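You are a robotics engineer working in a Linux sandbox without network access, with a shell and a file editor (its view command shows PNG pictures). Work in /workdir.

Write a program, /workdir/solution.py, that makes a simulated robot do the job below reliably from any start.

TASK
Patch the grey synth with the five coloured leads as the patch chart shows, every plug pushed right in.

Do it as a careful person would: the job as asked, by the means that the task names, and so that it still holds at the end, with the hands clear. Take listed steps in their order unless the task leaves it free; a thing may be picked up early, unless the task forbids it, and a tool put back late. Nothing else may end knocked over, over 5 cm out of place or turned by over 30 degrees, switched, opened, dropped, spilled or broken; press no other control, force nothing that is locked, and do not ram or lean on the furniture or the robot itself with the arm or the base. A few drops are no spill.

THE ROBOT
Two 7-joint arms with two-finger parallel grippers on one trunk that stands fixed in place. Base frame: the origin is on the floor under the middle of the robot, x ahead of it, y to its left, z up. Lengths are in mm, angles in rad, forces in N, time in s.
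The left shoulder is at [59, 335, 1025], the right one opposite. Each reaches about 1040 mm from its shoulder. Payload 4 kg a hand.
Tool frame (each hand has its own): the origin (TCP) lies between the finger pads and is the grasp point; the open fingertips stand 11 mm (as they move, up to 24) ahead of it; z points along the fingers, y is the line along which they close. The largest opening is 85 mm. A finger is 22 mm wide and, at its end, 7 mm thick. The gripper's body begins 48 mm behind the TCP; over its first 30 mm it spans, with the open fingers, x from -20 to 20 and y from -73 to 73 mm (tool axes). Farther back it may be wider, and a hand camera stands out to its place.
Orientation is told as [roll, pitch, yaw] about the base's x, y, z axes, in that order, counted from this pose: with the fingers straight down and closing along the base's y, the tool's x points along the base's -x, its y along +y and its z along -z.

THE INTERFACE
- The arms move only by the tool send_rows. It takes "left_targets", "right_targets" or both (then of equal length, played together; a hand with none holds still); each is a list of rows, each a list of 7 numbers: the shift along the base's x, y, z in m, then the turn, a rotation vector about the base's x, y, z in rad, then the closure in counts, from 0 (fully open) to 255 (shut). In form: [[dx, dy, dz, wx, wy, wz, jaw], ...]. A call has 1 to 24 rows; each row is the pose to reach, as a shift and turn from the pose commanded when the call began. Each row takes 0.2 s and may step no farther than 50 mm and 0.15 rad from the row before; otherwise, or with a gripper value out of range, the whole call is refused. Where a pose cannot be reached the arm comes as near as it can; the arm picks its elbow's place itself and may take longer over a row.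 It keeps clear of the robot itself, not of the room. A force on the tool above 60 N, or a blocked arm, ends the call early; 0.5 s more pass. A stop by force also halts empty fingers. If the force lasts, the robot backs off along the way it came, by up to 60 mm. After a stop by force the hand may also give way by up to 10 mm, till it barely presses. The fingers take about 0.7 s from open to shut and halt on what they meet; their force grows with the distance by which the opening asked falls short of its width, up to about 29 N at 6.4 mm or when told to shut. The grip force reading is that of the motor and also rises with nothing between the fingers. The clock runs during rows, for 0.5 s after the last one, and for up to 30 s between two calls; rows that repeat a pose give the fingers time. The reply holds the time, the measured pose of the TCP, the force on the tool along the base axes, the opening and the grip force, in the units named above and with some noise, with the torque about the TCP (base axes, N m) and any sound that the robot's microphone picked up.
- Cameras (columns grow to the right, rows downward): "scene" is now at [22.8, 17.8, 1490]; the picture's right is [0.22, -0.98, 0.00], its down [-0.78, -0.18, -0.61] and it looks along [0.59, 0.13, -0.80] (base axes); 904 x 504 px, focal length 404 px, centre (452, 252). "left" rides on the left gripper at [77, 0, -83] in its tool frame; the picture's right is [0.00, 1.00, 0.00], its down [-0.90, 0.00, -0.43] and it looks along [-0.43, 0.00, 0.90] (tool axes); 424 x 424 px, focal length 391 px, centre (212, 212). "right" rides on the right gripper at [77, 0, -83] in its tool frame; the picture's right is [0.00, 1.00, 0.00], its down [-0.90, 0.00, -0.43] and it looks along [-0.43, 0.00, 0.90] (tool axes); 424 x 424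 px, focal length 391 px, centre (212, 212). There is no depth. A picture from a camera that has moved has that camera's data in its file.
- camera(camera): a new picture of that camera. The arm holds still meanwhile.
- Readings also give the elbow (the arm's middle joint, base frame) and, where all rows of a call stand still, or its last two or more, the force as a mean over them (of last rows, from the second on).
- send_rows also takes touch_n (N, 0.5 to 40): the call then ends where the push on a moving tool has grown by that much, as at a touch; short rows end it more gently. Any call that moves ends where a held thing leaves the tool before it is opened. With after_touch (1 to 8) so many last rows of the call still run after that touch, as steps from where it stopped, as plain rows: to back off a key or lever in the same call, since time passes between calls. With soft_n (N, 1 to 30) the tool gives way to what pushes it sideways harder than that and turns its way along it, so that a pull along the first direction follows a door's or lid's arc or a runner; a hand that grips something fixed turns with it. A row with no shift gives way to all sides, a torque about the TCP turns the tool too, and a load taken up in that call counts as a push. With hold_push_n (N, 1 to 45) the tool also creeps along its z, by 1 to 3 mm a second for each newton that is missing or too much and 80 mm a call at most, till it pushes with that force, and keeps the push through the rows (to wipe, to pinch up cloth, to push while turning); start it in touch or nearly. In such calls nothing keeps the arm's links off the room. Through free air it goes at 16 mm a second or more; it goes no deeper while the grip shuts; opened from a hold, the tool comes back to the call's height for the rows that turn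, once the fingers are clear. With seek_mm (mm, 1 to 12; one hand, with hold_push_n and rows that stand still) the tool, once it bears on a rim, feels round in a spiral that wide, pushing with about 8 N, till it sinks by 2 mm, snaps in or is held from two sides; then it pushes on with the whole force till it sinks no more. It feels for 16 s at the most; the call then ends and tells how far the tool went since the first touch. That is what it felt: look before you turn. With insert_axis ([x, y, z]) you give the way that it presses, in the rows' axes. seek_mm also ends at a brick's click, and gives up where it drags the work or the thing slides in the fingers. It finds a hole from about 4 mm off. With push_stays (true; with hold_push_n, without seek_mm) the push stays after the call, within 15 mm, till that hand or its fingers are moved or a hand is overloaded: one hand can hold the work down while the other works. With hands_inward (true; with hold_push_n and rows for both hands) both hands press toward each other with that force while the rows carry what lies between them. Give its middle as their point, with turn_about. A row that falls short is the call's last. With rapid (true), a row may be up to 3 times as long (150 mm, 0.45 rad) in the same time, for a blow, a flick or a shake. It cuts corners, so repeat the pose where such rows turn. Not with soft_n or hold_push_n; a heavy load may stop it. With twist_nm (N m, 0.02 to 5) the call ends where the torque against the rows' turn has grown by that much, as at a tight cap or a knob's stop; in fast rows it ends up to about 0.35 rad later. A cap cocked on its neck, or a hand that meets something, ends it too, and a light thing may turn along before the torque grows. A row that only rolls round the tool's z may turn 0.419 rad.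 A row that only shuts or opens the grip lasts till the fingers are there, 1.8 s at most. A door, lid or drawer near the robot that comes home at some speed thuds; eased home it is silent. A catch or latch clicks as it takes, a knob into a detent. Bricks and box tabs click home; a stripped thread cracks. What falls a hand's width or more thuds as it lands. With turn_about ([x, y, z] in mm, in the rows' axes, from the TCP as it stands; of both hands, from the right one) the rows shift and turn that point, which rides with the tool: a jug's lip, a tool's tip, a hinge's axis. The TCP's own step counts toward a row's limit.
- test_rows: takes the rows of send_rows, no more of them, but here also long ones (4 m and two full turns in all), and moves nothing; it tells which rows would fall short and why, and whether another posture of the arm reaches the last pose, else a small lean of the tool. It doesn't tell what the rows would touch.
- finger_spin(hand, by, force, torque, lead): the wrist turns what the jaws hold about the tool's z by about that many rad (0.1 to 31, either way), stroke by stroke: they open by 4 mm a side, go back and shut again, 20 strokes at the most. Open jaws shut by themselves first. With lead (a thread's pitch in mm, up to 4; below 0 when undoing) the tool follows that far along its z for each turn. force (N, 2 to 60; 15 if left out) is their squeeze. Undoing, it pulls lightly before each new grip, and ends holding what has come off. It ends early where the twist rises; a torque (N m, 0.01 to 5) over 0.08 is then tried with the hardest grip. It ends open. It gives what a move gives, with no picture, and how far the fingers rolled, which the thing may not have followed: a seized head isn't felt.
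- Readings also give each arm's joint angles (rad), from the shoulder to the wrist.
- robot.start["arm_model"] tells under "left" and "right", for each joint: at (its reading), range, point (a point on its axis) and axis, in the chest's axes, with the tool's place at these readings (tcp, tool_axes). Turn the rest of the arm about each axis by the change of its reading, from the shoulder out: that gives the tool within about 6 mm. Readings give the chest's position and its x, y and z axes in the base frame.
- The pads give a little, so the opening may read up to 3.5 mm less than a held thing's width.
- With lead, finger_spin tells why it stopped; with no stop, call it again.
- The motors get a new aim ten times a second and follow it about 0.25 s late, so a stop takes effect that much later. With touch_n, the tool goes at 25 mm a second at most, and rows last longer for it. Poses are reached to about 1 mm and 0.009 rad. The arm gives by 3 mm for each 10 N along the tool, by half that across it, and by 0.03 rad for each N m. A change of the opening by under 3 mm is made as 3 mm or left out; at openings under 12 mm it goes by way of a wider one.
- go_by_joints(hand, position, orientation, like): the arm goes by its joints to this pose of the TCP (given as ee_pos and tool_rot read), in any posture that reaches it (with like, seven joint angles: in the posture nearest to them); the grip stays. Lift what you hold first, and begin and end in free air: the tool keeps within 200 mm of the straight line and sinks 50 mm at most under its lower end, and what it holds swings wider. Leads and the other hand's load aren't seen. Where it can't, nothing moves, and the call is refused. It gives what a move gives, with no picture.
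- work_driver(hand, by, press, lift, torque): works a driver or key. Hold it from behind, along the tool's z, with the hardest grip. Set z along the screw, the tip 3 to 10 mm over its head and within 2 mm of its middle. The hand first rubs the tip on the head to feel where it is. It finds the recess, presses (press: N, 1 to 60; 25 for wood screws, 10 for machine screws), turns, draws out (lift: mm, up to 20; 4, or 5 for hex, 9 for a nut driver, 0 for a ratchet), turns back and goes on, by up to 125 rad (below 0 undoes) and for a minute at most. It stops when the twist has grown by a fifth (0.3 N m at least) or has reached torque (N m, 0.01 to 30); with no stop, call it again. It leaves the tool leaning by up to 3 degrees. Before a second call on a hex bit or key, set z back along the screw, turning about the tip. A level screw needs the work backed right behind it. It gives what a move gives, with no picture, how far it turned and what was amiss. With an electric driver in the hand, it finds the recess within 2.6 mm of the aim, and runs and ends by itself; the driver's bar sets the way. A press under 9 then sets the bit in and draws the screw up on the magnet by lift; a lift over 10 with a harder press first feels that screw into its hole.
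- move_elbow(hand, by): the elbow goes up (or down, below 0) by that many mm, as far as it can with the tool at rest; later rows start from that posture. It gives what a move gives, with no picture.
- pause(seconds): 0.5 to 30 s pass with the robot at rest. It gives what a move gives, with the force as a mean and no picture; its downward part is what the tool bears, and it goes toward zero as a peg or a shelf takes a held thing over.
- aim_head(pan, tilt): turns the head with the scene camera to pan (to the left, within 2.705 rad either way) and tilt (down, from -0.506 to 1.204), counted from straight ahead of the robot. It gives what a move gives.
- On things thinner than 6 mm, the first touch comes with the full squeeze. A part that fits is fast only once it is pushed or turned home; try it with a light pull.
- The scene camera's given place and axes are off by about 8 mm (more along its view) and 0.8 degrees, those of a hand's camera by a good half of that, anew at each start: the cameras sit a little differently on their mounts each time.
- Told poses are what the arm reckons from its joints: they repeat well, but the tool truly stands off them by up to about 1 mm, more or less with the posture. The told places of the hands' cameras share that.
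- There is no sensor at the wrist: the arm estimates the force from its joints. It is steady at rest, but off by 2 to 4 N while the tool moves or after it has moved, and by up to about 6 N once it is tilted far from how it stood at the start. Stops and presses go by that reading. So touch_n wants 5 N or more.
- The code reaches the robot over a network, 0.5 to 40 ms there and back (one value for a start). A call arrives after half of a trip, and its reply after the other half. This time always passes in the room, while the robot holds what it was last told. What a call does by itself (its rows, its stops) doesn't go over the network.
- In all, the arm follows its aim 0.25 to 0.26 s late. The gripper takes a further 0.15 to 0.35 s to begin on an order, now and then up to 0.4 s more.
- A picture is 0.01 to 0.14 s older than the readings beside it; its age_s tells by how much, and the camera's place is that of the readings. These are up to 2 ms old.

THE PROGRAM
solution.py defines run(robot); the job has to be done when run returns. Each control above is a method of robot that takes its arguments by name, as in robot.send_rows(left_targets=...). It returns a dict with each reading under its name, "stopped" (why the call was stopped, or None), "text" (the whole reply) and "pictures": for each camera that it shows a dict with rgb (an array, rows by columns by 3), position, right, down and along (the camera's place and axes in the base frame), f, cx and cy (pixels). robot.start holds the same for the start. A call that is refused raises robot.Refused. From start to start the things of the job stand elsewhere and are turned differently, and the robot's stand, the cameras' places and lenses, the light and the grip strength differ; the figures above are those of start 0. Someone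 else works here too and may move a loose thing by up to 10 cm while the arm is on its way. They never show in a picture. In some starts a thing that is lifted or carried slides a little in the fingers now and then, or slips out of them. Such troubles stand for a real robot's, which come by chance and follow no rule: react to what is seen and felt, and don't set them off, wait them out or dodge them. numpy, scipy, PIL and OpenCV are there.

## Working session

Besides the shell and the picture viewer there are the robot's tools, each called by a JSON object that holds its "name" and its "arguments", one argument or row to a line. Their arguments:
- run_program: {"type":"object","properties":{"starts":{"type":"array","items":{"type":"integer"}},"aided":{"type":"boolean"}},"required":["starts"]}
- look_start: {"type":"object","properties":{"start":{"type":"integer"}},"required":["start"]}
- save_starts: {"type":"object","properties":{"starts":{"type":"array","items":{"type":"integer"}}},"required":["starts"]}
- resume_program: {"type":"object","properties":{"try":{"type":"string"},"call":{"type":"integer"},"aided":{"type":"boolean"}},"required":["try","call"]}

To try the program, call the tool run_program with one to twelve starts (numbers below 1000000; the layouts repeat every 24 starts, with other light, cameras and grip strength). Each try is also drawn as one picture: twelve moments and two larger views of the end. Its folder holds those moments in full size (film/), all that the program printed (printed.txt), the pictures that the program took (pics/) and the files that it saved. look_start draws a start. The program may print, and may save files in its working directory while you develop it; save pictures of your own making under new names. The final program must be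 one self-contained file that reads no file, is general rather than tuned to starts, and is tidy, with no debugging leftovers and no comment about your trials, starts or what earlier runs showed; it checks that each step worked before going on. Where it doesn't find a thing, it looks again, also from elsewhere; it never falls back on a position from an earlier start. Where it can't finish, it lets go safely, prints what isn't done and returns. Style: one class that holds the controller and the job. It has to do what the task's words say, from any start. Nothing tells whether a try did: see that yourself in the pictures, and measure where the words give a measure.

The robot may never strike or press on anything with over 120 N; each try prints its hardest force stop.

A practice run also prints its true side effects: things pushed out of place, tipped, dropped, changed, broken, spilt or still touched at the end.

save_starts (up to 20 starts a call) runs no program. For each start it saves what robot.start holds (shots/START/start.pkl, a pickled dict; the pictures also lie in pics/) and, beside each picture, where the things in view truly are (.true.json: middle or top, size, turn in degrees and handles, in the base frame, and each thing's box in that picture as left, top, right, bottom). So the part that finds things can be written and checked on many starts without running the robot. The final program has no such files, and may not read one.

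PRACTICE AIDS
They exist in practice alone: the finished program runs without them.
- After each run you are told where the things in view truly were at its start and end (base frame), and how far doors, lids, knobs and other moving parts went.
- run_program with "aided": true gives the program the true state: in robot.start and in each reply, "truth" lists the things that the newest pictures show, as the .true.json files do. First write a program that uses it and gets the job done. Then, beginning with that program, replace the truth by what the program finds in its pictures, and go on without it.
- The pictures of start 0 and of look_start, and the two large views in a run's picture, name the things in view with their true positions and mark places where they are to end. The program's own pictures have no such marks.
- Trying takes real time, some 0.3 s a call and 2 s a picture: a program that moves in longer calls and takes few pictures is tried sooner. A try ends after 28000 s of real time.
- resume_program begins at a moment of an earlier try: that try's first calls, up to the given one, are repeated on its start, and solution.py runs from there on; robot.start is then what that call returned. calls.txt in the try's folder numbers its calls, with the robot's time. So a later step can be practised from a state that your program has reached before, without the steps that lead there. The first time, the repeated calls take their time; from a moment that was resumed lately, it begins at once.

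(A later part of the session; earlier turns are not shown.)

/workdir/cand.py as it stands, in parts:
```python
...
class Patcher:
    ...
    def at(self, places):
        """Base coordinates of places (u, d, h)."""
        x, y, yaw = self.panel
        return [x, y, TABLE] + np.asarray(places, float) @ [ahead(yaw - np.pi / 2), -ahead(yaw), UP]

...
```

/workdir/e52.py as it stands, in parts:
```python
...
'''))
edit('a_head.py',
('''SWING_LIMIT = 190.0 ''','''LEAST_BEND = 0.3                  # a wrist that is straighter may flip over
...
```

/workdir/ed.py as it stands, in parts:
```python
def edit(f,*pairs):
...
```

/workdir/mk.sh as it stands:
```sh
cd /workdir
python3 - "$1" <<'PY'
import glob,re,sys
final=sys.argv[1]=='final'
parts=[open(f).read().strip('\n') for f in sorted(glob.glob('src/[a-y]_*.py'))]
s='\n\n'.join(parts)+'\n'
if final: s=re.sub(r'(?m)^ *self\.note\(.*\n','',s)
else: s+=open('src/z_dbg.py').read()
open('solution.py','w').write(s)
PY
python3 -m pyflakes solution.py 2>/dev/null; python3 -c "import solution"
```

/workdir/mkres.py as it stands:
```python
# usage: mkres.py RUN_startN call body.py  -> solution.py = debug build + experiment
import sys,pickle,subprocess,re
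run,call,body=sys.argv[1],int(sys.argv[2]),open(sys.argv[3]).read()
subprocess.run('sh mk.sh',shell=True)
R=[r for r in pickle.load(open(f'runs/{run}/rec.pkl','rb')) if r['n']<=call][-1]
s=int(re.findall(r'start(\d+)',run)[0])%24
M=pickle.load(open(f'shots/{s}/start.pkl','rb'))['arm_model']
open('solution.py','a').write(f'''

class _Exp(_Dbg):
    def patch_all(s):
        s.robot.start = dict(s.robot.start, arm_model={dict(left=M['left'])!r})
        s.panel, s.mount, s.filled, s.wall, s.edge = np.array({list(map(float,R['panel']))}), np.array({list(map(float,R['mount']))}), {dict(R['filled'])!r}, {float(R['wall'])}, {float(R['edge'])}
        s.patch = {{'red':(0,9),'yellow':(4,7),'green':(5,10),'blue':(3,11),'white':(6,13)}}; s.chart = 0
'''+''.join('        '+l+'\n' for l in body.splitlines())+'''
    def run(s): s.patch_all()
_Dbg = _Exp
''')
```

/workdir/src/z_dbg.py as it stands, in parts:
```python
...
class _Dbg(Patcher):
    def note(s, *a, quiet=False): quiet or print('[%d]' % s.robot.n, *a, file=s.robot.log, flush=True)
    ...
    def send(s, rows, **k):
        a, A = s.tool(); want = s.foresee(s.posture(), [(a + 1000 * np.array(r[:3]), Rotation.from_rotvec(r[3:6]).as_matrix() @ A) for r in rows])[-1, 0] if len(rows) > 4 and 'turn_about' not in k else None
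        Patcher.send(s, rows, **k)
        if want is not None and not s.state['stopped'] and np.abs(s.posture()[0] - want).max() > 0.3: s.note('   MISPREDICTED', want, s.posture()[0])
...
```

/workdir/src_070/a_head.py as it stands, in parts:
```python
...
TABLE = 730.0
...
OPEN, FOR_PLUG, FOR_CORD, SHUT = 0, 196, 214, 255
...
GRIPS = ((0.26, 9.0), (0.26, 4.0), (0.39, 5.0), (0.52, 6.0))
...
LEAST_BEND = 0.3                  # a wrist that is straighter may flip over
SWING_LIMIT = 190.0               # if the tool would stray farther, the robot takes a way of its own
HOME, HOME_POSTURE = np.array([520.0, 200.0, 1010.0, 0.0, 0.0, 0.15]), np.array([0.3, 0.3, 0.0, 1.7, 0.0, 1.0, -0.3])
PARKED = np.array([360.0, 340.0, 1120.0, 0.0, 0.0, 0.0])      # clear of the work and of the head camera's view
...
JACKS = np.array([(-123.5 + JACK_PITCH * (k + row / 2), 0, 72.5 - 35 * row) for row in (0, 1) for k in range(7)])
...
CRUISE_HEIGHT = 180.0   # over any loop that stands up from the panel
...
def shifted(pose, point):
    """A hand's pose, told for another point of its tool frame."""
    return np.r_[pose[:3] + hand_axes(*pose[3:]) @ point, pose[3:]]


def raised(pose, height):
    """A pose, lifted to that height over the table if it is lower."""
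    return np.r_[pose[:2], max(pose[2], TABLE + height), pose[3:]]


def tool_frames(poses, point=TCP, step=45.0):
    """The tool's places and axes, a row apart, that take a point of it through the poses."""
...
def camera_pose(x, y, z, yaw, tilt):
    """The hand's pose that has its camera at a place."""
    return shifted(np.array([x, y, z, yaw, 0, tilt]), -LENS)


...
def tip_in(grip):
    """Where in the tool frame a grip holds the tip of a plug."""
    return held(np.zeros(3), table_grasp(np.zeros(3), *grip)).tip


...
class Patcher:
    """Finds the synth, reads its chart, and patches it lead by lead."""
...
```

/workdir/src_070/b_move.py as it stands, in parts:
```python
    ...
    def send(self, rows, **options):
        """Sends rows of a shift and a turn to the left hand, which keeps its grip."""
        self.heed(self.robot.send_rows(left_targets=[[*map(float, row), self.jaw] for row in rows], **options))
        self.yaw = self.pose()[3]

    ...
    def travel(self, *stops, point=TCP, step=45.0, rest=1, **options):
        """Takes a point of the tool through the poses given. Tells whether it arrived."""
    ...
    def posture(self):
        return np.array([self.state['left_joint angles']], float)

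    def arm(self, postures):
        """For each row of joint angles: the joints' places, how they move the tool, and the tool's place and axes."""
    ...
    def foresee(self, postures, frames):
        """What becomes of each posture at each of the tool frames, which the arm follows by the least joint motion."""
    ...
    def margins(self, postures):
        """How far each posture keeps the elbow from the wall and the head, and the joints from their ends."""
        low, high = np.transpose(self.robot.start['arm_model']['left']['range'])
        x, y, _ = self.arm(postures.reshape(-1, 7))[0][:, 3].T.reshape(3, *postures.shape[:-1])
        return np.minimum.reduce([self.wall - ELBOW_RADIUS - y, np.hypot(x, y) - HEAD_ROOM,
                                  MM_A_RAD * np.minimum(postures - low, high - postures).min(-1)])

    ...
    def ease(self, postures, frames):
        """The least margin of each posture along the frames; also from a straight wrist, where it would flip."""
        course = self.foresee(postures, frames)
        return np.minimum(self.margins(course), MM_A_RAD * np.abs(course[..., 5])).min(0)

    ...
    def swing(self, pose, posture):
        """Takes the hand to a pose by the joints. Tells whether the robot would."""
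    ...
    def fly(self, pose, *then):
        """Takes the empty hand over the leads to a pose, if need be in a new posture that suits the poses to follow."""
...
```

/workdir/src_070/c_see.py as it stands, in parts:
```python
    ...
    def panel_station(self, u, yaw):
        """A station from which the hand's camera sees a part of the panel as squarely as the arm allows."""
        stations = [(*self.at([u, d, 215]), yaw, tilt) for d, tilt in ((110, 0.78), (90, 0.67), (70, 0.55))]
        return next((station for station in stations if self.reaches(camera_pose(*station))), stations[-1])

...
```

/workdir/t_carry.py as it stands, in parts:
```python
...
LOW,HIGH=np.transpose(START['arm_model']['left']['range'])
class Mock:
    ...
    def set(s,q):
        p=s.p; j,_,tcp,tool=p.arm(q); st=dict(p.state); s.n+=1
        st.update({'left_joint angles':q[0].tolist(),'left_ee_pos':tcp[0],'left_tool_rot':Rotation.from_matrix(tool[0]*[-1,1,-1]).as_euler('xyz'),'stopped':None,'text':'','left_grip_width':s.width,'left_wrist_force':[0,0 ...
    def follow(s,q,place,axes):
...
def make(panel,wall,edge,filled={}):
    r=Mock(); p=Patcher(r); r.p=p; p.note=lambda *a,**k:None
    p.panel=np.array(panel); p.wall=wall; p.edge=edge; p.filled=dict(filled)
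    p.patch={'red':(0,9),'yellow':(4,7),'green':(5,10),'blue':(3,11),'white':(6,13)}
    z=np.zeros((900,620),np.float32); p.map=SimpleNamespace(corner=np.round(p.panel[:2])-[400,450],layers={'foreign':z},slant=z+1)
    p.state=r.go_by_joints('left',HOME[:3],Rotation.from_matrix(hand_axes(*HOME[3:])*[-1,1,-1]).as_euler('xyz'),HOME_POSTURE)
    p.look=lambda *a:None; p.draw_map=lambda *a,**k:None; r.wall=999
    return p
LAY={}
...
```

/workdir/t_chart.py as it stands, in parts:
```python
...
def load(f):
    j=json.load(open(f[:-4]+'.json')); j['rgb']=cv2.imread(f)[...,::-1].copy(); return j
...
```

```bash
cd /workdir; cp final_070.py solution.py; cut -c1-700 runs/074_start816023/log.txt
```

```text
[0] from 0 [ 0.6   0.7   0.64  1.45 -0.57  0.91  0.5 ] [289.8, 182.1, 1344.8] ease 66.0 over as foreseen [-0.48  0.55 -0.13  1.97 -1.6   0.4   2.17] [ 252.  436. 1384.]
[1]   to 2.4 [-0.42  0.55 -0.04  1.97 -1.59  0.45  2.14] [639.2  415.6  909.1   -0.31  -0.     0.78] [257.0, 425.1, 1384.0] None
[2] swing True 939.3 [ 0.6   0.7   0.64  1.45 -0.57  0.91  0.5 ] [ 0.58  0.69  0.61  1.45 -0.54  0.9   0.48] [647.4  185.7  910.6   -0.31   0.     0.26] [290.2, 186.9, 1347.2]
[2] from 0 [ 0.58  0.69  0.61  1.45 -0.54  0.9   0.48] [290.2, 186.9, 1347.2] ease 52.0 over as foreseen [-0.55  0.56 -0.23  1.97 -1.58  0.35  2.17] [ 246.  452. 1382.]
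   [3] stopped in row 7 (left hand): the arm was blocked (upper arm on something outside); the commanded pose is now  ['the left upper arm leant on something, up to 58 N', 'stopped in row 7 (left hand): the arm was blocked (upper arm on something outside); the commanded pose is now the measured one']
   [3] TEXT send_rows time_s: 941.9 / left_ee_pos: [639.6, 412.6, 906.8] / left_tool_rot: [-0.026, 0.766, 2.815] / left_wrist_force: [-0.6, -0.6, 1.7] / left_torque: [0.0, 0.07, 0.22] / left_grip_width: 85.2 / left_gripper_force: 0.1 / left_joint angles: [-0.867, 0.679, -0.73, 1.958, -1.312, 0.03, 2.023] / left_elbow: [223.0, 533.9, 1355.0] / right_ee_pos: [380.4, -398.7, 1120.7] / right_tool_rot: [0.0, 0.0, 0.0] / right_wrist_force: [-1.3, -1.1, 1.2] / right_torque: [0.19, -0.21, -0.02] / right_grip_width: 85.2 / right_gripper_force: 0.1 / right_joint angles: [-1.286, 0.583, -1.833, 1.559, 0.569, 1.723, 2.642] / right_elbow: [111.0, -551.0, 1379.1] / left joints allow a turn about the tool'
[3]   to 2.6 [-0.87  0.68 -0.73  1.96 -1.31  0.03  2.02] [639.6  412.6  906.8   -0.31   0.02   0.77] [223.0, 533.9, 1355.0] stopped in row 7 (left hand): the arm was blocked (upper arm on something outside); the commanded pose is now the measured one
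   [4]  ['the left upper arm leant on something, up to 28 N']
   [4] TEXT send_rows time_s: 942.9 / left_ee_pos: [640.7, 412.1, 910.5] / left_tool_rot: [0.0, 0.782, 2.827] / left_wrist_force: [-0.4, -1.1, 0.5] / left_torque: [0.02, 0.09, 0.31] / left_grip_width: 85.2 / left_gripper_force: 0.1 / left_joint angles: [-0.874, 0.674, -0.717, 1.955, -1.306, 0.07, 2.012] / left_elbow: [221.0, 533.1, 1356.0] / right_ee_pos: [381.3, -398.8, 1120.6] / right_tool_rot: [0.002, 0.0, 0.0] / right_wrist_force: [-0.1, -1.3, 0.6] / right_torque: [0.14, 0.14, 0.07] / right_grip_width: 85.2 / right_gripper_force: 0.2 / right_joint angles: [-1.286, 0.585, -1.833, 1.559, 0.569, 1.723, 2.642] / right_elbow: [111.0, -551.0, 1379.1] / left joints allow a turn about the tool's
   [5]  ['the left upper arm leant on something, up to 19 N']
   [5] TEXT go_by_joints time_s: 947.9 / left_ee_pos: [648.1, 186.5, 911.0] / left_tool_rot: [-0.004, 0.255, 2.833] / left_wrist_force: [-0.2, -0.8, 0.5] / left_torque: [0.21, -0.11, -0.03] / left_grip_width: 85.2 / left_gripper_force: 0.1 / left_joint angles: [0.618, 0.709, 0.682, 1.449, -0.599, 0.922, 0.517] / left_elbow: [290.0, 175.0, 1342.0] / right_ee_pos: [380.7, -397.8, 1120.9] / right_tool_rot: [0.0, 0.0, 0.0] / right_wrist_force: [-0.7, -0.7, -0.3] / right_torque: [0.13, -0.06, -0.02] / right_grip_width: 85.2 / right_gripper_force: 0.1 / right_joint angles: [-1.285, 0.583, -1.831, 1.559, 0.569, 1.723, 2.642] / right_elbow: [111.0, -551.0, 1379.1] / the left upper arm leant on somet
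[5] from 0.15 [ 0.62  0.71  0.68  1.45 -0.6   0.92  0.52] [290.0, 175.0, 1342.0] ease 53.0 over as foreseen [-0.4   0.54 -0.01  1.97 -1.61  0.46  2.16] [ 259.  419. 1385.]
[6]   to 2.4 [-0.34  0.55  0.07  1.98 -1.63  0.51  2.17] [639.7  414.9  909.2   -0.31   0.     0.78] [264.0, 407.9, 1384.1] None
[7] from -0.15 [ 0.55  0.68  0.56  1.45 -0.51  0.89  0.45] [291.9, 194.0, 1348.9] ease -3.0 over as foreseen [-0.66  0.58 -0.38  1.96 -1.55  0.27  2.17] [ 238.  476. 1377.]
   [8] stopped in row 6 (left hand): the arm was blocked (upper arm on something outside); the commanded pose is now  ['the left upper arm leant on something, up to 22 N', 'stopped in row 6 (left hand): the arm was blocked (upper arm on something outside); the commanded pose is now the measured one']
   [8] TEXT send_rows time_s: 958.4 / left_ee_pos: [640.8, 412.8, 912.0] / left_tool_rot: [-0.025, 0.773, 2.814] / left_wrist_force: [-1.0, -1.2, 2.8] / left_torque: [-0.04, 0.25, 0.3] / left_grip_width: 85.2 / left_gripper_force: 0.1 / left_joint angles: [-0.876, 0.672, -0.737, 1.953, -1.08, 0.038, 1.791] / left_elbow: [220.0, 532.9, 1357.0] / right_ee_pos: [381.1, -397.9, 1120.7] / right_tool_rot: [0.0, 0.0, 0.0] / right_wrist_force: [-1.0, -0.6, 0.2] / right_torque: [-0.04, -0.09, 0.02] / right_grip_width: 85.2 / right_gripper_force: 0.0 / right_joint angles: [-1.283, 0.583, -1.831, 1.559, 0.569, 1.723, 2.642] / right_elbow: [110.9, -551.0, 1379.1] / left joints allow a turn about the too
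[8]   to 2.5 [-0.88  0.67 -0.74  1.95 -1.08  0.04  1.79] [640.8  412.8  912.    -0.31   0.02   0.77] [220.0, 532.9, 1357.0] stopped in row 6 (left hand): the arm was blocked (upper arm on something outside); the commanded pose is now the measured one
   [9]  ['the left upper arm leant on something, up to 14 N']
   [9] TEXT go_by_joints time_s: 963.2 / left_ee_pos: [647.6, 186.4, 910.8] / left_tool_rot: [-0.002, 0.257, 2.833] / left_wrist_force: [0.1, -1.9, 1.4] / left_torque: [0.4, -0.03, 0.16] / left_grip_width: 85.2 / left_gripper_force: 0.1 / left_joint angles: [0.464, 0.658, 0.403, 1.447, -0.37, 0.848, 0.354] / left_elbow: [293.9, 218.9, 1356.0] / right_ee_pos: [380.6, -397.5, 1121.2] / right_tool_rot: [0.0, 0.0, 0.0] / right_wrist_force: [-0.8, -1.1, 0.9] / right_torque: [0.26, 0.0, 0.03] / right_grip_width: 85.2 / right_gripper_force: 0.0 / right_joint angles: [-1.285, 0.583, -1.833, 1.559, 0.569, 1.724, 2.642] / right_elbow: [110.9, -551.0, 1379.1] / the left upper arm leant on something, up
[9] from -0.3 [ 0.46  0.66  0.4   1.45 -0.37  0.85  0.35] [293.9, 218.9, 1356.0] ease -169.0 over as foreseen [-0.9   0.69 -0.76  1.95 -1.03  0.04  1.75] [ 218.  542. 1352.]
   [10] stopped in row 6 (left hand): the arm was blocked (upper arm on something outside); the commanded pose is now  ['the left upper arm leant on something, up to 39 N', 'stopped in row 6 (left hand): the arm was blocked (upper arm on something outside); the commanded pose is now the measured one']
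   [10] TEXT send_rows time_s: 965.7 / left_ee_pos: [640.8, 412.9, 911.6] / left_tool_rot: [-0.019, 0.77, 2.817] / left_wrist_force: [-2.1, -1.4, 0.6] / left_torque: [-0.04, -0.18, 0.32] / left_grip_width: 85.2 / left_gripper_force: 0.2 / left_joint angles: [-0.876, 0.672, -0.735, 1.95, -0.934, 0.045, 1.644] / left_elbow: [220.1, 533.0, 1357.2] / right_ee_pos: [380.9, -397.2, 1121.0] / right_tool_rot: [0.0, 0.0, 0.0] / right_wrist_force: [-0.7, -0.3, 0.2] / right_torque: [0.1, -0.03, 0.09] / right_grip_width: 85.2 / right_gripper_force: 0.1 / right_joint angles: [-1.283, 0.583, -1.833, 1.56, 0.567, 1.723, 2.641] / right_elbow: [111.0, -551.0, 1379.9] / left joints allow a turn about the tool
[10]   to 2.5 [-0.88  0.67 -0.73  1.95 -0.93  0.04  1.64] [640.8  412.9  911.6   -0.31   0.01   0.77] [220.1, 533.0, 1357.2] stopped in row 6 (left hand): the arm was blocked (upper arm on something outside); the commanded pose is now the measured one
   [11]  ['the left upper arm leant on something, up to 16 N']
   [11] TEXT go_by_joints time_s: 970.4 / left_ee_pos: [647.7, 186.5, 910.6] / left_tool_rot: [0.002, 0.255, 2.833] / left_wrist_force: [0.4, -1.5, 2.9] / left_torque: [0.3, 0.29, 0.08] / left_grip_width: 85.2 / left_gripper_force: 0.1 / left_joint angles: [0.667, 0.735, 0.785, 1.454, -0.691, 0.956, 0.581] / left_elbow: [288.9, 159.0, 1334.1] / right_ee_pos: [380.6, -396.9, 1121.3] / right_tool_rot: [0.0, 0.0, 0.0] / right_wrist_force: [-1.2, 0.1, -0.1] / right_torque: [0.02, -0.06, 0.0] / right_grip_width: 85.2 / right_gripper_force: 0.1 / right_joint angles: [-1.285, 0.583, -1.833, 1.56, 0.567, 1.723, 2.641] / right_elbow: [111.0, -551.0, 1379.9] / the left upper arm leant on something, up
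[11] from 0.3 [ 0.67  0.73  0.79  1.45 -0.69  0.96  0.58] [288.9, 159.0, 1334.1] ease 57.0 over as foreseen [-0.21  0.55  0.26  1.98 -1.65  0.6   2.14] [ 275.  380. 1383.]
[12]   to 2.3 [-0.16  0.55  0.31  1.98 -1.67  0.61  2.15] [640.   415.   909.9   -0.31   0.01   0.78] [278.2, 370.9, 1382.1] None
[12] end 972.7 real 23 elbow -45 9
```

```bash
cd /workdir; grep -n "def shift_elbow" -A 32 src/b_move.py | cut -c1-200; cat > /tmp/body.py <<'E'
q0, p0 = s.posture(), s.pose()
s.jaw = OPEN
pose = camera_pose(*s.panel_station(-110, s.panel[2])); over = raised(pose, CRUISE_HEIGHT)
idle = np.linalg.svd(s.arm(q0)[1][0])[0][:, -1]; idle *= np.sign(idle[0])
for k, (swiv, step, chunk) in enumerate(((-0.05, 15, 24), (-0.1, 15, 24), (-0.05, 45, 1), (-0.1, 45, 1), (-0.05, 25, 24))):
    s.swing(p0, s.foresee(q0 + swiv * idle, tool_frames([p0] * 3))[-1, 0])
    frames = tool_frames([s.pose(), over], step=step); c = s.foresee(s.posture(), frames)[:, 0]
    s.note('from', swiv, step, s.posture()[0], 'over as foreseen', c[-1], s.arm(c[-1:])[0][0, 3].round())
    while len(frames) > 1:
        t = s.state['time_s']; (place, axes), *following = frames[:chunk + 1]
        s.send([np.r_[(p - place) / 1000, Rotation.from_matrix(a @ axes.T).as_rotvec()] for p, a in following])
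        frames = frames[len(following):]
        s.note('  to', round(s.state['time_s'] - t, 1), s.posture()[0], s.state['left_elbow'], 'foreseen', c[len(c) - len(frames)])
        if s.state['stopped']: break
E
python3 mkres.py 072_start816023 486 /tmp/body.py; python3 -c "import solution"
```

```text
155:    def shift_elbow(self, frames):
156-        """With the tool at rest, moves the elbow in small steps to where it suits the tool frames to follow."""
157-        pose, idle = self.pose(), np.linalg.svd(self.arm(self.posture())[1][0])[0][:, -1]
158-        options = []
159-        for step in (idle, -idle):
160-            way = self.posture()
161-            while len(way) < 10 and self.safe(way).all() and swivel(way[-1]) <= max(swivel(way[0]), np.pi / 2):
162-                options.append((3 * len(way) - min(self.ease(way[-1:], frames)[0], AMPLE), way[1:]))
163-                way = np.r_[way, self.foresee(way[-1:] + 0.25 * unit(step), frames[:1])[0]]
164-                step = way[-1] - way[-2]
165-        self.note('   elbow', round(options[0][0]), '->', round(cheapest(options)[0]), n := len(cheapest(options)[1]), quiet=not n and options[0][0] < -30)
166-        for posture in cheapest(options)[1]:
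167-            if not self.swing(pose, posture):
168-                break
169-
170-    def fly(self, pose, *then):
171-        """Takes the empty hand over the leads to a pose, if need be in a new posture that suits the poses to follow."""
172-        if self.pose()[2] < TABLE + CRUISE_HEIGHT - 10:
173-            self.travel(raised(self.pose(), CRUISE_HEIGHT), step=25)
174-        over = raised(pose, CRUISE_HEIGHT)
175-        as_it_is = self.ease(self.posture(), tool_frames([self.pose(), over, pose, *then]))[0]
176-        if as_it_is < AMPLE - 15:
177-            for posture in self.better_postures(as_it_is, over, pose, *then):
178-                if self.swing(over, posture):
179-                    break
180-        return self.travel(over, pose, rest=3)
181-
182-    def clear_the_stage(self):
183-        """Parks the right hand and takes the left one home, where its camera is on the far side.
184-
185-        It goes by way of an upright upper arm, about which the shoulder can unwind without swinging the elbow out.
186-        """
187-        shift = (np.array([380, -400, 1120]) - self.tool('right')[0]) / 1000
```

{"name": "resume_program", "arguments": {
  "try": "071_start816023",
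  "call": 439,
  "aided": false
}}

```text
start 816023: the program ran to its end; ended at 975 s after 20 calls; force stops 0; side effects: none; picture: runs/075_start816023/film.png
truly, at the start (base frame, mm): green patch lead middle [467.0, 465.0, 733.0]; green plug middle [558.0, 448.0, 736.0], turned -114.0 degrees; green plug middle [542.0, 409.0, 736.0], turned -114.0 degrees; red patch lead middle [487.0, 371.0, 733.0]; red plug middle [579.0, 354.0, 736.0], turned -114.0 degrees; red plug middle [562.0, 316.0, 736.0], turned -114.0 degrees; white patch lead middle [464.0, 246.0, 736.0]; white plug middle [549.0, 263.0, 737.0], turned 107.0 degrees; white plug middle [555.0, 244.0, 736.0], turned 83.0 degrees; yellow patch lead middle [491.0, 156.0, 733.0]; yellow plug middle [586.0, 149.0, 736.0], turned -102.0 degrees; yellow plug middle [572.0, 110.0, 736.0], turned -109.0 degrees; blue patch lead middle [454.0, 45.0, 733.0]; blue plug middle [546.0, 65.0, 736.0], turned -91.0 degrees; blue plug middle [545.0, 23.0, 736.0], turned -91.0 degrees; model head middle [511.0, -156.0, 740.0], turned -60.0 degrees
truly, at the end (base frame, mm): green patch lead middle [599.0, 267.0, 765.0]; green plug middle [675.0, 218.0, 802.0], turned -108.0 degrees; red patch lead middle [645.0, 385.0, 778.0]; red plug middle [733.0, 399.0, 802.0], turned -106.0 degrees; white patch lead middle [579.0, 196.0, 768.0]; white plug middle [663.0, 182.0, 802.0], turned -108.0 degrees; white plug middle [657.0, 164.0, 767.0], turned 72.0 degrees; yellow patch lead middle [628.0, 348.0, 779.0]; yellow plug middle [686.0, 255.0, 802.0], turned -108.0 degrees; yellow plug middle [727.0, 381.0, 767.0], turned 72.0 degrees; blue patch lead middle [607.0, 292.0, 765.0];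 blue plug middle [698.0, 291.0, 802.0], turned -108.0 degrees; blue plug middle [681.0, 236.0, 767.0], turned -108.0 degrees; patch synth middle [754.0, 263.0, 780.0], turned -108.0 degrees; patch chart middle [979.0, 184.0, 863.0], turned -89.0 degrees; model hip block middle [515.0, -260.0, 742.0], turned -78.0 degrees
The arm has touched something.
The arm has touched something.
The arm has touched something.
The arm has touched something.
The arm has touched something.
filled 9 time 974.8 attempts 0
```

```bash
cd /workdir; cp final_070.py solution.py; grep -v TEXT runs/075_start816023/log.txt | cut -c1-230
```

```text
[1] swing True 932.2 [ 0.58  0.69  0.61  1.45 -0.54  0.9   0.48] [ 0.58  0.69  0.62  1.45 -0.55  0.9   0.48] [647.3  187.2  909.4   -0.31   0.     0.25] [291.0, 185.9, 1346.3]
[1] from -0.05 15 [ 0.58  0.69  0.62  1.45 -0.55  0.9   0.48] over as foreseen [-0.48  0.55 -0.12  1.97 -1.6   0.41  2.17] [ 252.  436. 1384.]
[2]   to 3.7 [-0.46  0.55 -0.1   1.97 -1.6   0.42  2.16] [253.2, 431.9, 1384.2] foreseen [-0.48  0.55 -0.12  1.97 -1.6   0.41  2.17]
[3] swing True 941.5 [ 0.56  0.69  0.58  1.45 -0.52  0.89  0.46] [ 0.57  0.69  0.6   1.45 -0.54  0.9   0.48] [648.2  186.3  909.9   -0.31  -0.     0.25] [291.9, 189.0, 1345.9]
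[3] from -0.1 15 [ 0.57  0.69  0.6   1.45 -0.54  0.9   0.48] over as foreseen [-0.49  0.55 -0.15  1.97 -1.6   0.4   2.17] [ 251.  439. 1384.]
[4]   to 3.7 [-0.54  0.56 -0.21  1.98 -1.62  0.35  2.21] [245.9, 448.0, 1382.9] foreseen [-0.49  0.55 -0.15  1.97 -1.6   0.4   2.17]
[5] from -0.05 45 [ 0.57  0.69  0.6   1.45 -0.53  0.9   0.47] over as foreseen [-0.58  0.57 -0.27  1.97 -1.57  0.33  2.17] [ 244.  458. 1381.]
[6]   to 0.9 [ 0.49  0.62  0.55  1.6  -0.59  0.73  0.62] [280.0, 220.1, 1366.3] foreseen [ 0.5   0.62  0.55  1.59 -0.59  0.74  0.62]
[7]   to 0.7 [ 0.36  0.56  0.46  1.71 -0.67  0.59  0.8 ] [273.9, 255.0, 1379.1] foreseen [ 0.37  0.56  0.47  1.71 -0.69  0.6   0.81]
[8]   to 0.9 [ 0.14  0.51  0.25  1.81 -0.74  0.44  0.98] [267.0, 307.1, 1391.0] foreseen [ 0.19  0.52  0.33  1.81 -0.83  0.47  1.06]
[9]   to 1.0 [-0.18  0.5  -0.04  1.88 -0.87  0.31  1.24] [259.0, 372.1, 1392.9] foreseen [-0.06  0.5   0.13  1.88 -1.04  0.38  1.38]
[10]   to 1.1 [-0.55  0.56 -0.39  1.93 -1.07  0.18  1.59] [244.9, 448.9, 1384.0] foreseen [-0.34  0.52 -0.1   1.94 -1.31  0.32  1.78]
   [11] stopped in row 1 (left hand): the arm was blocked (upper arm on something outside); the commanded pose is now  ['the left upper arm leant on something, up to 43 N', 'stopped in row 1 (left hand): the arm was blocked (upper
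[11]   to 1.1 [-0.88  0.68 -0.75  1.96 -1.13  0.03  1.85] [220.0, 533.9, 1356.0] foreseen [-0.58  0.57 -0.27  1.97 -1.57  0.33  2.17]
   [12]  ['the left upper arm leant on something, up to 33 N']
[12] from -0.1 45 [ 0.56  0.68  0.56  1.45 -0.51  0.88  0.46] over as foreseen [-0.66  0.58 -0.38  1.96 -1.55  0.27  2.17] [ 238.  476. 1377.]
[13]   to 0.9 [ 0.49  0.62  0.54  1.59 -0.57  0.73  0.6 ] [281.0, 220.0, 1365.9] foreseen [ 0.47  0.61  0.52  1.59 -0.57  0.72  0.6 ]
[14]   to 0.9 [ 0.35  0.56  0.44  1.71 -0.66  0.59  0.79] [274.2, 257.0, 1379.8] foreseen [ 0.35  0.56  0.44  1.71 -0.66  0.58  0.79]
[15]   to 0.8 [ 0.12  0.51  0.23  1.81 -0.73  0.44  0.97] [267.0, 310.0, 1390.9] foreseen [ 0.16  0.52  0.29  1.81 -0.8   0.46  1.04]
[16]   to 0.8 [-0.14  0.5   0.01  1.88 -0.91  0.32  1.26] [259.9, 362.9, 1393.1] foreseen [-0.09  0.5   0.09  1.88 -1.    0.36  1.35]
[17]   to 0.9 [-0.48  0.54 -0.29  1.93 -1.12  0.23  1.62] [247.9, 432.9, 1386.8] foreseen [-0.39  0.53 -0.17  1.93 -1.26  0.29  1.75]
   [18]  ['the left upper arm leant on something, up to 13 N']
[18]   to 1.0 [-0.87  0.67 -0.72  1.96 -1.34  0.06  2.05] [221.0, 533.2, 1355.9] foreseen [-0.66  0.58 -0.38  1.96 -1.55  0.27  2.17]
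   [19]  ['the left upper arm leant on something, up to 18 N']
[19] from -0.05 25 [ 0.56  0.69  0.58  1.45 -0.52  0.89  0.46] over as foreseen [-0.59  0.57 -0.28  1.96 -1.57  0.32  2.17] [ 244.  460. 1381.]
   [20] stopped in row 10 (left hand): the arm was blocked (upper arm on something outside); the commanded pose is now ['the left upper arm leant on something, up to 21 N', 'stopped in row 10 (left hand): the arm was blocked (uppe
[20]   to 3.0 [-0.88  0.67 -0.73  1.96 -1.23  0.05  1.94] [221.1, 534.0, 1356.0] foreseen [-0.59  0.57 -0.28  1.96 -1.57  0.32  2.17]
[20] end 974.8 real 32 elbow 0 9
```

```bash
cd /workdir; PYTHONPATH=/workdir python3 - <<'E'
from ed import edit
edit('b_move.py',
('''    def shift_elbow(self, frames):
        """With the tool at rest, moves the elbow in small steps to where it suits the tool frames to follow."""
        pose, idle = self.pose(), np.linalg.svd(self.arm(self.posture())[1][0])[0][:, -1]
''','''    def idle_motion(self):
        """The change of the joint angles, one rad long, that moves the elbow and leaves the tool at rest."""
        return np.linalg.svd(self.arm(self.posture())[1][0])[0][:, -1]

    def shift_elbow(self, frames):
        """With the tool at rest, moves the elbow in small steps to where it suits the tool frames to follow."""
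        pose, idle = self.pose(), self.idle_motion()
'''),
('''        """Takes the empty hand over the leads to a pose, if need be in a new posture that suits the poses to follow."""
''','''        """Takes the empty hand over the leads to a pose, if need be in a new posture that suits the poses to follow.

        Near a straight wrist a slight difference can send the elbow far out, so nearby postures are followed too.
        """
'''),
('''        as_it_is = self.ease(self.posture(), tool_frames([self.pose(), over, pose, *then]))[0]
''','''        nearby = self.posture() + np.outer((-POSTURE_DOUBT, POSTURE_DOUBT), self.idle_motion())
        worst = self.margins(self.foresee(nearby, tool_frames([self.pose(), over, pose]))).min()
        as_it_is = min(self.ease(self.posture(), tool_frames([self.pose(), over, pose, *then]))[0], worst + 20)
'''),
('''        return self.travel(over, pose, rest=3)
''','''        return self.travel(over, pose, step=45 if worst > 15 else 15, rest=3)
'''))
edit('a_head.py',('''SWING_LIMIT = 190.0 ''','''POSTURE_DOUBT = 0.3               # by how much the arm may stray from the posture foreseen
SWING_LIMIT = 190.0 '''))
E
sh mkc.sh; awk 'length>120' cand.py; cp cand.py cand_076.py
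cat > t_fly.py <<'E'
# flights after an insertion, with a controller that is coarser than the model
import sys,numpy as np,collections,time
sys.argv=[sys.argv[0]]+sys.argv[1:]
from t_carry import *
import t_carry
class Coarse(Mock):
    def send_rows(s,left_targets,**k):
        p=s.p; a,A=p.tool(); q=p.posture(); last=np.zeros(6); s.rows+=len(left_targets)
        for r in left_targets:
            r=np.array(r[:6]); place,axes=a+1000*r[:3],Rotation.from_rotvec(r[3:]).as_matrix()@A
            for it in range(6):
                j,E,tcp,tool=p.arm(q); E=E[0]
                miss=np.r_[(place-tcp[0])/1000,Rotation.from_matrix(axes@tool[0].T).as_rotvec()]
                q=np.clip(q+E@np.linalg.solve(E.T@E+DAMP*np.eye(6),miss),LOW,HIGH)
            s.wall=min(s.wall,p.wall-75-p.arm(q)[0][0,3,1])
        for _ in range(3): q=s.follow(q,place,axes)
        return s.set(q)
DAMP=float(sys.argv[4])
def fcase(seed):
    g=np.random.default_rng(seed); lay=sorted(LAY)[seed%len(LAY)]; panel,wall,edge=LAY[lay]
    p=make(panel+g.normal(0,[5,5,.02]),wall,edge); r=p.robot; r.__class__=Coarse; r.rows=0
    jack=int(g.choice([0,9,4,7,5,10,3,11,6,13])); lean=g.choice([0,0,0,.52,-.52])
    pose=shifted(np.r_[p.at(JACKS[jack]+[0,0,0]),p.panel[2],0,.26],-tip_in(GRIPS[0])); pose[2]=TABLE+180
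    guess=HOME_POSTURE+g.uniform(-.9,.9)*np.array([.7,0,1,0,-.3,0,0])
    q=p.foresee(guess[None],tool_frames([HOME]*3+[pose]*3))[-1]
    if p.ease(q,tool_frames([pose]*2))[0]<30: return None
    p.state=r.set(q); r.wall=999; r.gbj=0; ok=[]
    if seed%2: st=[camera_pose(*p.panel_station(u,p.panel[2])) for u in (-110,0,125)]+[PARKED]
    else:
        places=p.at([(-190,90,370),(0,120,370),(190,90,370)]); places[:,1]=np.clip(places[:,1],-150,p.wall-110)
        st=[camera_pose(*x,0,.52) for x in places[::1 if p.pose()[1]>p.panel[1] else -1]]
    for x in st: ok.append(bool(p.fly(x)))
    return dict(seed=seed,lay=lay,jack=jack,ok=ok,wall=round(r.wall),gbj=r.gbj,rows=r.rows)
if __name__=='__main__':
    t=time.time(); R=[r for r in Pool(2).map(fcase,range(int(sys.argv[2]),int(sys.argv[3])),chunksize=4) if r]
    print(sys.argv[1],len(R),'not arrived',sum(not all(r['ok']) for r in R),'wall<20/0/-10',[sum(r['wall']<x for r in R) for x in (20,0,-10)],'gbj',sum(r['gbj'] for r in R),'rows',sum(r['rows'] for r in R),round(time.time()-t),'s')
    for r in [r for r in R if r['wall']<0 or not all(r['ok'])][:12]: print(r)
E
for m in final_070 cand_076; do timeout 200 python3 t_fly.py $m 0 500 0.002; done
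```

```text
final_070 499 not arrived 0 wall<20/0/-10 [2, 0, 0] gbj 832 rows 16215 30 s
cand_076 499 not arrived 0 wall<20/0/-10 [1, 0, 0] gbj 857 rows 16806 34 s
```

```bash
cd /workdir; cat > t_fit.py <<'E'
import pickle,numpy as np,itertools,types
from cand_076 import *
cases=[]
for run in ('073_start816023','074_start816023','075_start816023','072_start816023','072_start816016'):
    D=pickle.load(open(f'runs/{run}/all.pkl','rb')); A=[a for a in D['all']]
    for a,b in zip(A,A[1:]):
        if b['k']=='send_rows' and 'left_targets' in b['kw'] and not b['stopped'] and 'turn_about' not in b['kw']:
            rows=np.array(b['kw']['left_targets'])[:,:6]
            if np.abs(np.subtract(b['left_joint angles'],a['left_joint angles'])).max()>.25: cases.append((run[:3],a,rows,np.array(b['left_joint angles']),'touch_n' in b['kw']))
M=pickle.load(open('runs/072_start816023/all.pkl','rb'))['model']
p=Patcher(types.SimpleNamespace(start=dict(A[0],arm_model=M)))
def sim(a,rows,damp,its,sub,scale):
    p.state=a; x,X=p.tool(); q=p.posture(); last=np.zeros(6)
    _,_,tcp,tool=p.arm(q); x,X=tcp[0],tool[0]
    W=np.r_[1,1,1,scale,scale,scale]
    for r in np.r_[rows,rows[-1:]]:
        for f in np.linspace(last,r,sub+1)[1:]:
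            place,axes=x+1000*f[:3],Rotation.from_rotvec(f[3:]).as_matrix()@X
            for it in range(its):
                j,E,tcp,tool=p.arm(q); E=E[0]*W
                miss=np.r_[(place-tcp[0])/1000,Rotation.from_matrix(axes@tool[0].T).as_rotvec()]*W
                q=q+E@np.linalg.solve(E.T@E+damp*np.eye(6),miss)
        last=r
    return q[0]
from multiprocessing import Pool
sel=[c for c in cases if c[0]!='072']+[c for c in cases if c[0]=='072' and abs(c[3][4]-c[1]['left_joint angles'][4])>.3][:45]
def score(k):
    e=[]
    for run,a,rows,q,t in sel:
        r=sim(a,rows,*k); e.append(np.linalg.norm(p.arm(r[None])[0][0,3]-p.arm(q[None])[0][0,3]))
    e=np.array(e); n=sum(c[0]!='072' for c in sel)
    return k,e[:n].mean().round(1),e[:n].max().round(),e[n:].mean().round(1),e[n:].max().round()
print(len(sel))
for r in Pool(2).map(score,[(2e-4,2,1,1),(2e-4,4,1,1),(2e-3,4,1,1),(1e-2,6,1,1),(3e-2,8,1,1),(2e-4,2,2,1),(2e-3,4,1,.3),(1e-2,6,1,.3),(1e-5,3,1,1),(1e-2,4,2,1)]): print(r)
E
timeout 150 python3 t_fit.py; cat > /tmp/body.py <<'E'
q0, p0 = s.posture(), s.pose()
s.jaw = OPEN
idle = s.idle_motion(); idle *= np.sign(idle[0])
for k, swiv in enumerate((0, -0.05, -0.15, -0.3, 0.15, 0.3, 0.6, -0.6)):
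    if k: s.swing(p0, s.foresee(q0 + swiv * idle, tool_frames([p0] * 3))[-1, 0])
    s.note('FROM', swiv, s.posture()[0])
    for u in (-110, 0, 125)[:3 if k in (0, 5) else 1]:
        ok = s.fly(camera_pose(*s.panel_station(u, s.panel[2])))
        s.note('  flown', ok, s.posture()[0], s.state['left_elbow'])
    s.travel(raised(s.pose(), CRUISE_HEIGHT))
E
python3 mkres.py 072_start816023 486 /tmp/body.py; python3 -c "import solution"
```

```text
59
((0.0002, 2, 1, 1), np.float64(9.1), np.float64(36.0), np.float64(9.1), np.float64(44.0))
((0.0002, 4, 1, 1), np.float64(9.1), np.float64(36.0), np.float64(9.1), np.float64(44.0))
((0.002, 4, 1, 1), np.float64(8.3), np.float64(35.0), np.float64(8.3), np.float64(40.0))
((0.01, 6, 1, 1), np.float64(9.0), np.float64(33.0), np.float64(7.4), np.float64(36.0))
((0.03, 8, 1, 1), np.float64(11.6), np.float64(39.0), np.float64(6.9), np.float64(33.0))
((0.0002, 2, 2, 1), np.float64(7.5), np.float64(35.0), np.float64(8.0), np.float64(39.0))
((0.002, 4, 1, 0.3), np.float64(8.5), np.float64(33.0), np.float64(7.6), np.float64(37.0))
((0.01, 6, 1, 0.3), np.float64(12.3), np.float64(46.0), np.float64(6.6), np.float64(33.0))
((1e-05, 3, 1, 1), np.float64(9.3), np.float64(36.0), np.float64(9.2), np.float64(45.0))
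((0.01, 4, 2, 1), np.float64(9.2), np.float64(33.0), np.float64(7.3), np.float64(36.0))
```

{"name": "resume_program", "arguments": {
  "try": "071_start816023",
  "call": 439,
  "aided": false
}}

```text
start 816023: the program ran to its end; ended at 1068 s after 38 calls; force stops 0; side effects: none; picture: runs/076_start816023/film.png
truly, at the start (base frame, mm): green patch lead middle [467.0, 465.0, 733.0]; green plug middle [558.0, 448.0, 736.0], turned -114.0 degrees; green plug middle [542.0, 409.0, 736.0], turned -114.0 degrees; red patch lead middle [487.0, 371.0, 733.0]; red plug middle [579.0, 354.0, 736.0], turned -114.0 degrees; red plug middle [562.0, 316.0, 736.0], turned -114.0 degrees; white patch lead middle [464.0, 246.0, 736.0]; white plug middle [549.0, 263.0, 737.0], turned 107.0 degrees; white plug middle [555.0, 244.0, 736.0], turned 83.0 degrees; yellow patch lead middle [491.0, 156.0, 733.0]; yellow plug middle [586.0, 149.0, 736.0], turned -102.0 degrees; yellow plug middle [572.0, 110.0, 736.0], turned -109.0 degrees; blue patch lead middle [454.0, 45.0, 733.0]; blue plug middle [546.0, 65.0, 736.0], turned -91.0 degrees; blue plug middle [545.0, 23.0, 736.0], turned -91.0 degrees; model head middle [511.0, -156.0, 740.0], turned -60.0 degrees
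truly, at the end (base frame, mm): green patch lead middle [599.0, 267.0, 765.0]; green plug middle [675.0, 218.0, 802.0], turned -108.0 degrees; red patch lead middle [645.0, 385.0, 778.0]; red plug middle [733.0, 399.0, 802.0], turned -106.0 degrees; white patch lead middle [579.0, 196.0, 768.0]; white plug middle [663.0, 182.0, 802.0], turned -108.0 degrees; white plug middle [657.0, 164.0, 767.0], turned 72.0 degrees; yellow patch lead middle [628.0, 348.0, 779.0]; yellow plug middle [686.0, 255.0, 802.0], turned -108.0 degrees; yellow plug middle [727.0, 381.0, 767.0], turned 72.0 degrees; blue patch lead middle [607.0, 292.0, 765.0]; blue plug middle [698.0, 291.0, 802.0], turned -108.0 degrees; blue plug middle [681.0, 236.0, 767.0], turned -108.0 degrees; patch synth middle [754.0, 263.0, 780.0], turned -108.0 degrees; patch chart middle [979.0, 184.0, 863.0], turned -89.0 degrees; model hip block middle [515.0, -260.0, 742.0], turned -78.0 degrees
filled 9 time 1068.0 attempts 0
```

```bash
cd /workdir; cp final_070.py solution.py; grep -v TEXT runs/076_start816023/log.txt | cut -c1-200
```

```text
[0] FROM 0 [ 0.6   0.7   0.64  1.45 -0.57  0.91  0.5 ]
[0]    posture -115 -> 59
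[1] swing True 938.1 [-0.22  0.55  0.23  1.98  1.49 -0.59 -1.  ] [-0.23  0.55  0.23  1.97  1.51 -0.59 -1.01] [639.3  415.8  909.7   -0.31  -0.     0.78] [273.0, 385.1, 1383.0]
[2]   flown True [-0.22  0.73  0.23  2.02  1.15 -0.65 -0.63] [332.0, 398.0, 1338.1]
[4]   flown True [ 0.09  0.68  0.31  2.22  0.8  -0.68 -0.47] [326.0, 313.1, 1350.0]
[5]    posture 41 -> 44
[7]   flown True [-0.18  0.74 -0.56  2.3  -0.37 -0.65  0.59] [335.1, 388.2, 1338.1]
[9] FROM -0.05 [ 0.56  0.68  0.58  1.45 -0.51  0.89  0.46]
[9]    posture -95 -> 59
[11]   flown True [-0.24  0.73  0.21  2.02  1.17 -0.65 -0.63] [331.0, 401.9, 1338.0]
[13] FROM -0.15 [ 0.55  0.68  0.55  1.45 -0.5   0.89  0.45]
[13]    posture -89 -> 59
[15]   flown True [-0.23  0.73  0.22  2.01  1.18 -0.64 -0.65] [332.1, 399.9, 1338.9]
[17] FROM -0.3 [ 0.48  0.66  0.42  1.45 -0.38  0.85  0.36]
[17]    posture -124 -> 59
[19]   flown True [-0.25  0.73  0.21  2.02  1.17 -0.64 -0.63] [329.8, 404.1, 1339.0]
[21] FROM 0.15 [ 0.63  0.71  0.7   1.46 -0.61  0.92  0.53]
[21]    posture -75 -> 59
[23]   flown True [-0.24  0.72  0.21  2.02  1.17 -0.64 -0.64] [330.0, 403.0, 1339.0]
[25] FROM 0.3 [ 0.67  0.73  0.78  1.46 -0.68  0.95  0.58]
[26]   flown True [-0.16  0.74  0.32  2.02 -1.96  0.7   2.46] [339.2, 381.0, 1334.9]
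[28]   flown True [ 0.17  0.7   0.42  2.22 -2.3   0.73  2.59] [328.9, 291.1, 1346.1]
[29]    posture 40 -> 30
[30]   flown True [ 0.64  0.7   0.56  2.33 -2.63  0.7   2.56] [284.0, 170.8, 1344.1]
[32] FROM 0.6 [ 0.79  0.83  1.06  1.46 -0.91  1.08  0.72]
[33]   flown True [ 0.06  0.81  0.66  2.03 -1.96  0.93  2.34] [367.1, 317.0, 1313.0]
[35] FROM -0.6 [ 0.37  0.64  0.25  1.44 -0.25  0.83  0.27]
[35]    posture -113 -> 59
[37]   flown True [-0.24  0.72  0.21  2.02  1.16 -0.64 -0.64] [331.0, 401.0, 1339.0]
[38] end 1068.0 real 71 elbow -194 9
```

```bash
cd /workdir; rm -rf src_077; cp -r src src_077; sh mk.sh final; cp solution.py final_077.py; awk 'length>120' solution.py; grep -c "note(" solution.py; diff final_070.py final_077.py
```

```text
0
40a41
> POSTURE_DOUBT = 0.3               # by how much the arm may stray from the posture foreseen
434a436,439
>     def idle_motion(self):
>         """The change of the joint angles, one rad long, that moves the elbow and leaves the tool at rest."""
>         return np.linalg.svd(self.arm(self.posture())[1][0])[0][:, -1]
> 
437c442
<         pose, idle = self.pose(), np.linalg.svd(self.arm(self.posture())[1][0])[0][:, -1]
---
>         pose, idle = self.pose(), self.idle_motion()
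450c455,458
<         """Takes the empty hand over the leads to a pose, if need be in a new posture that suits the poses to follow."""
---
>         """Takes the empty hand over the leads to a pose, if need be in a new posture that suits the poses to follow.
> 
>         Near a straight wrist a slight difference can send the elbow far out, so nearby postures are followed too.
>         """
454c462,464
<         as_it_is = self.ease(self.posture(), tool_frames([self.pose(), over, pose, *then]))[0]
---
>         nearby = self.posture() + np.outer((-POSTURE_DOUBT, POSTURE_DOUBT), self.idle_motion())
>         worst = self.margins(self.foresee(nearby, tool_frames([self.pose(), over, pose]))).min()
>         as_it_is = min(self.ease(self.posture(), tool_frames([self.pose(), over, pose, *then]))[0], worst + 20)
459c469
<         return self.travel(over, pose, rest=3)
---
>         return self.travel(over, pose, step=45 if worst > 15 else 15, rest=3)
```

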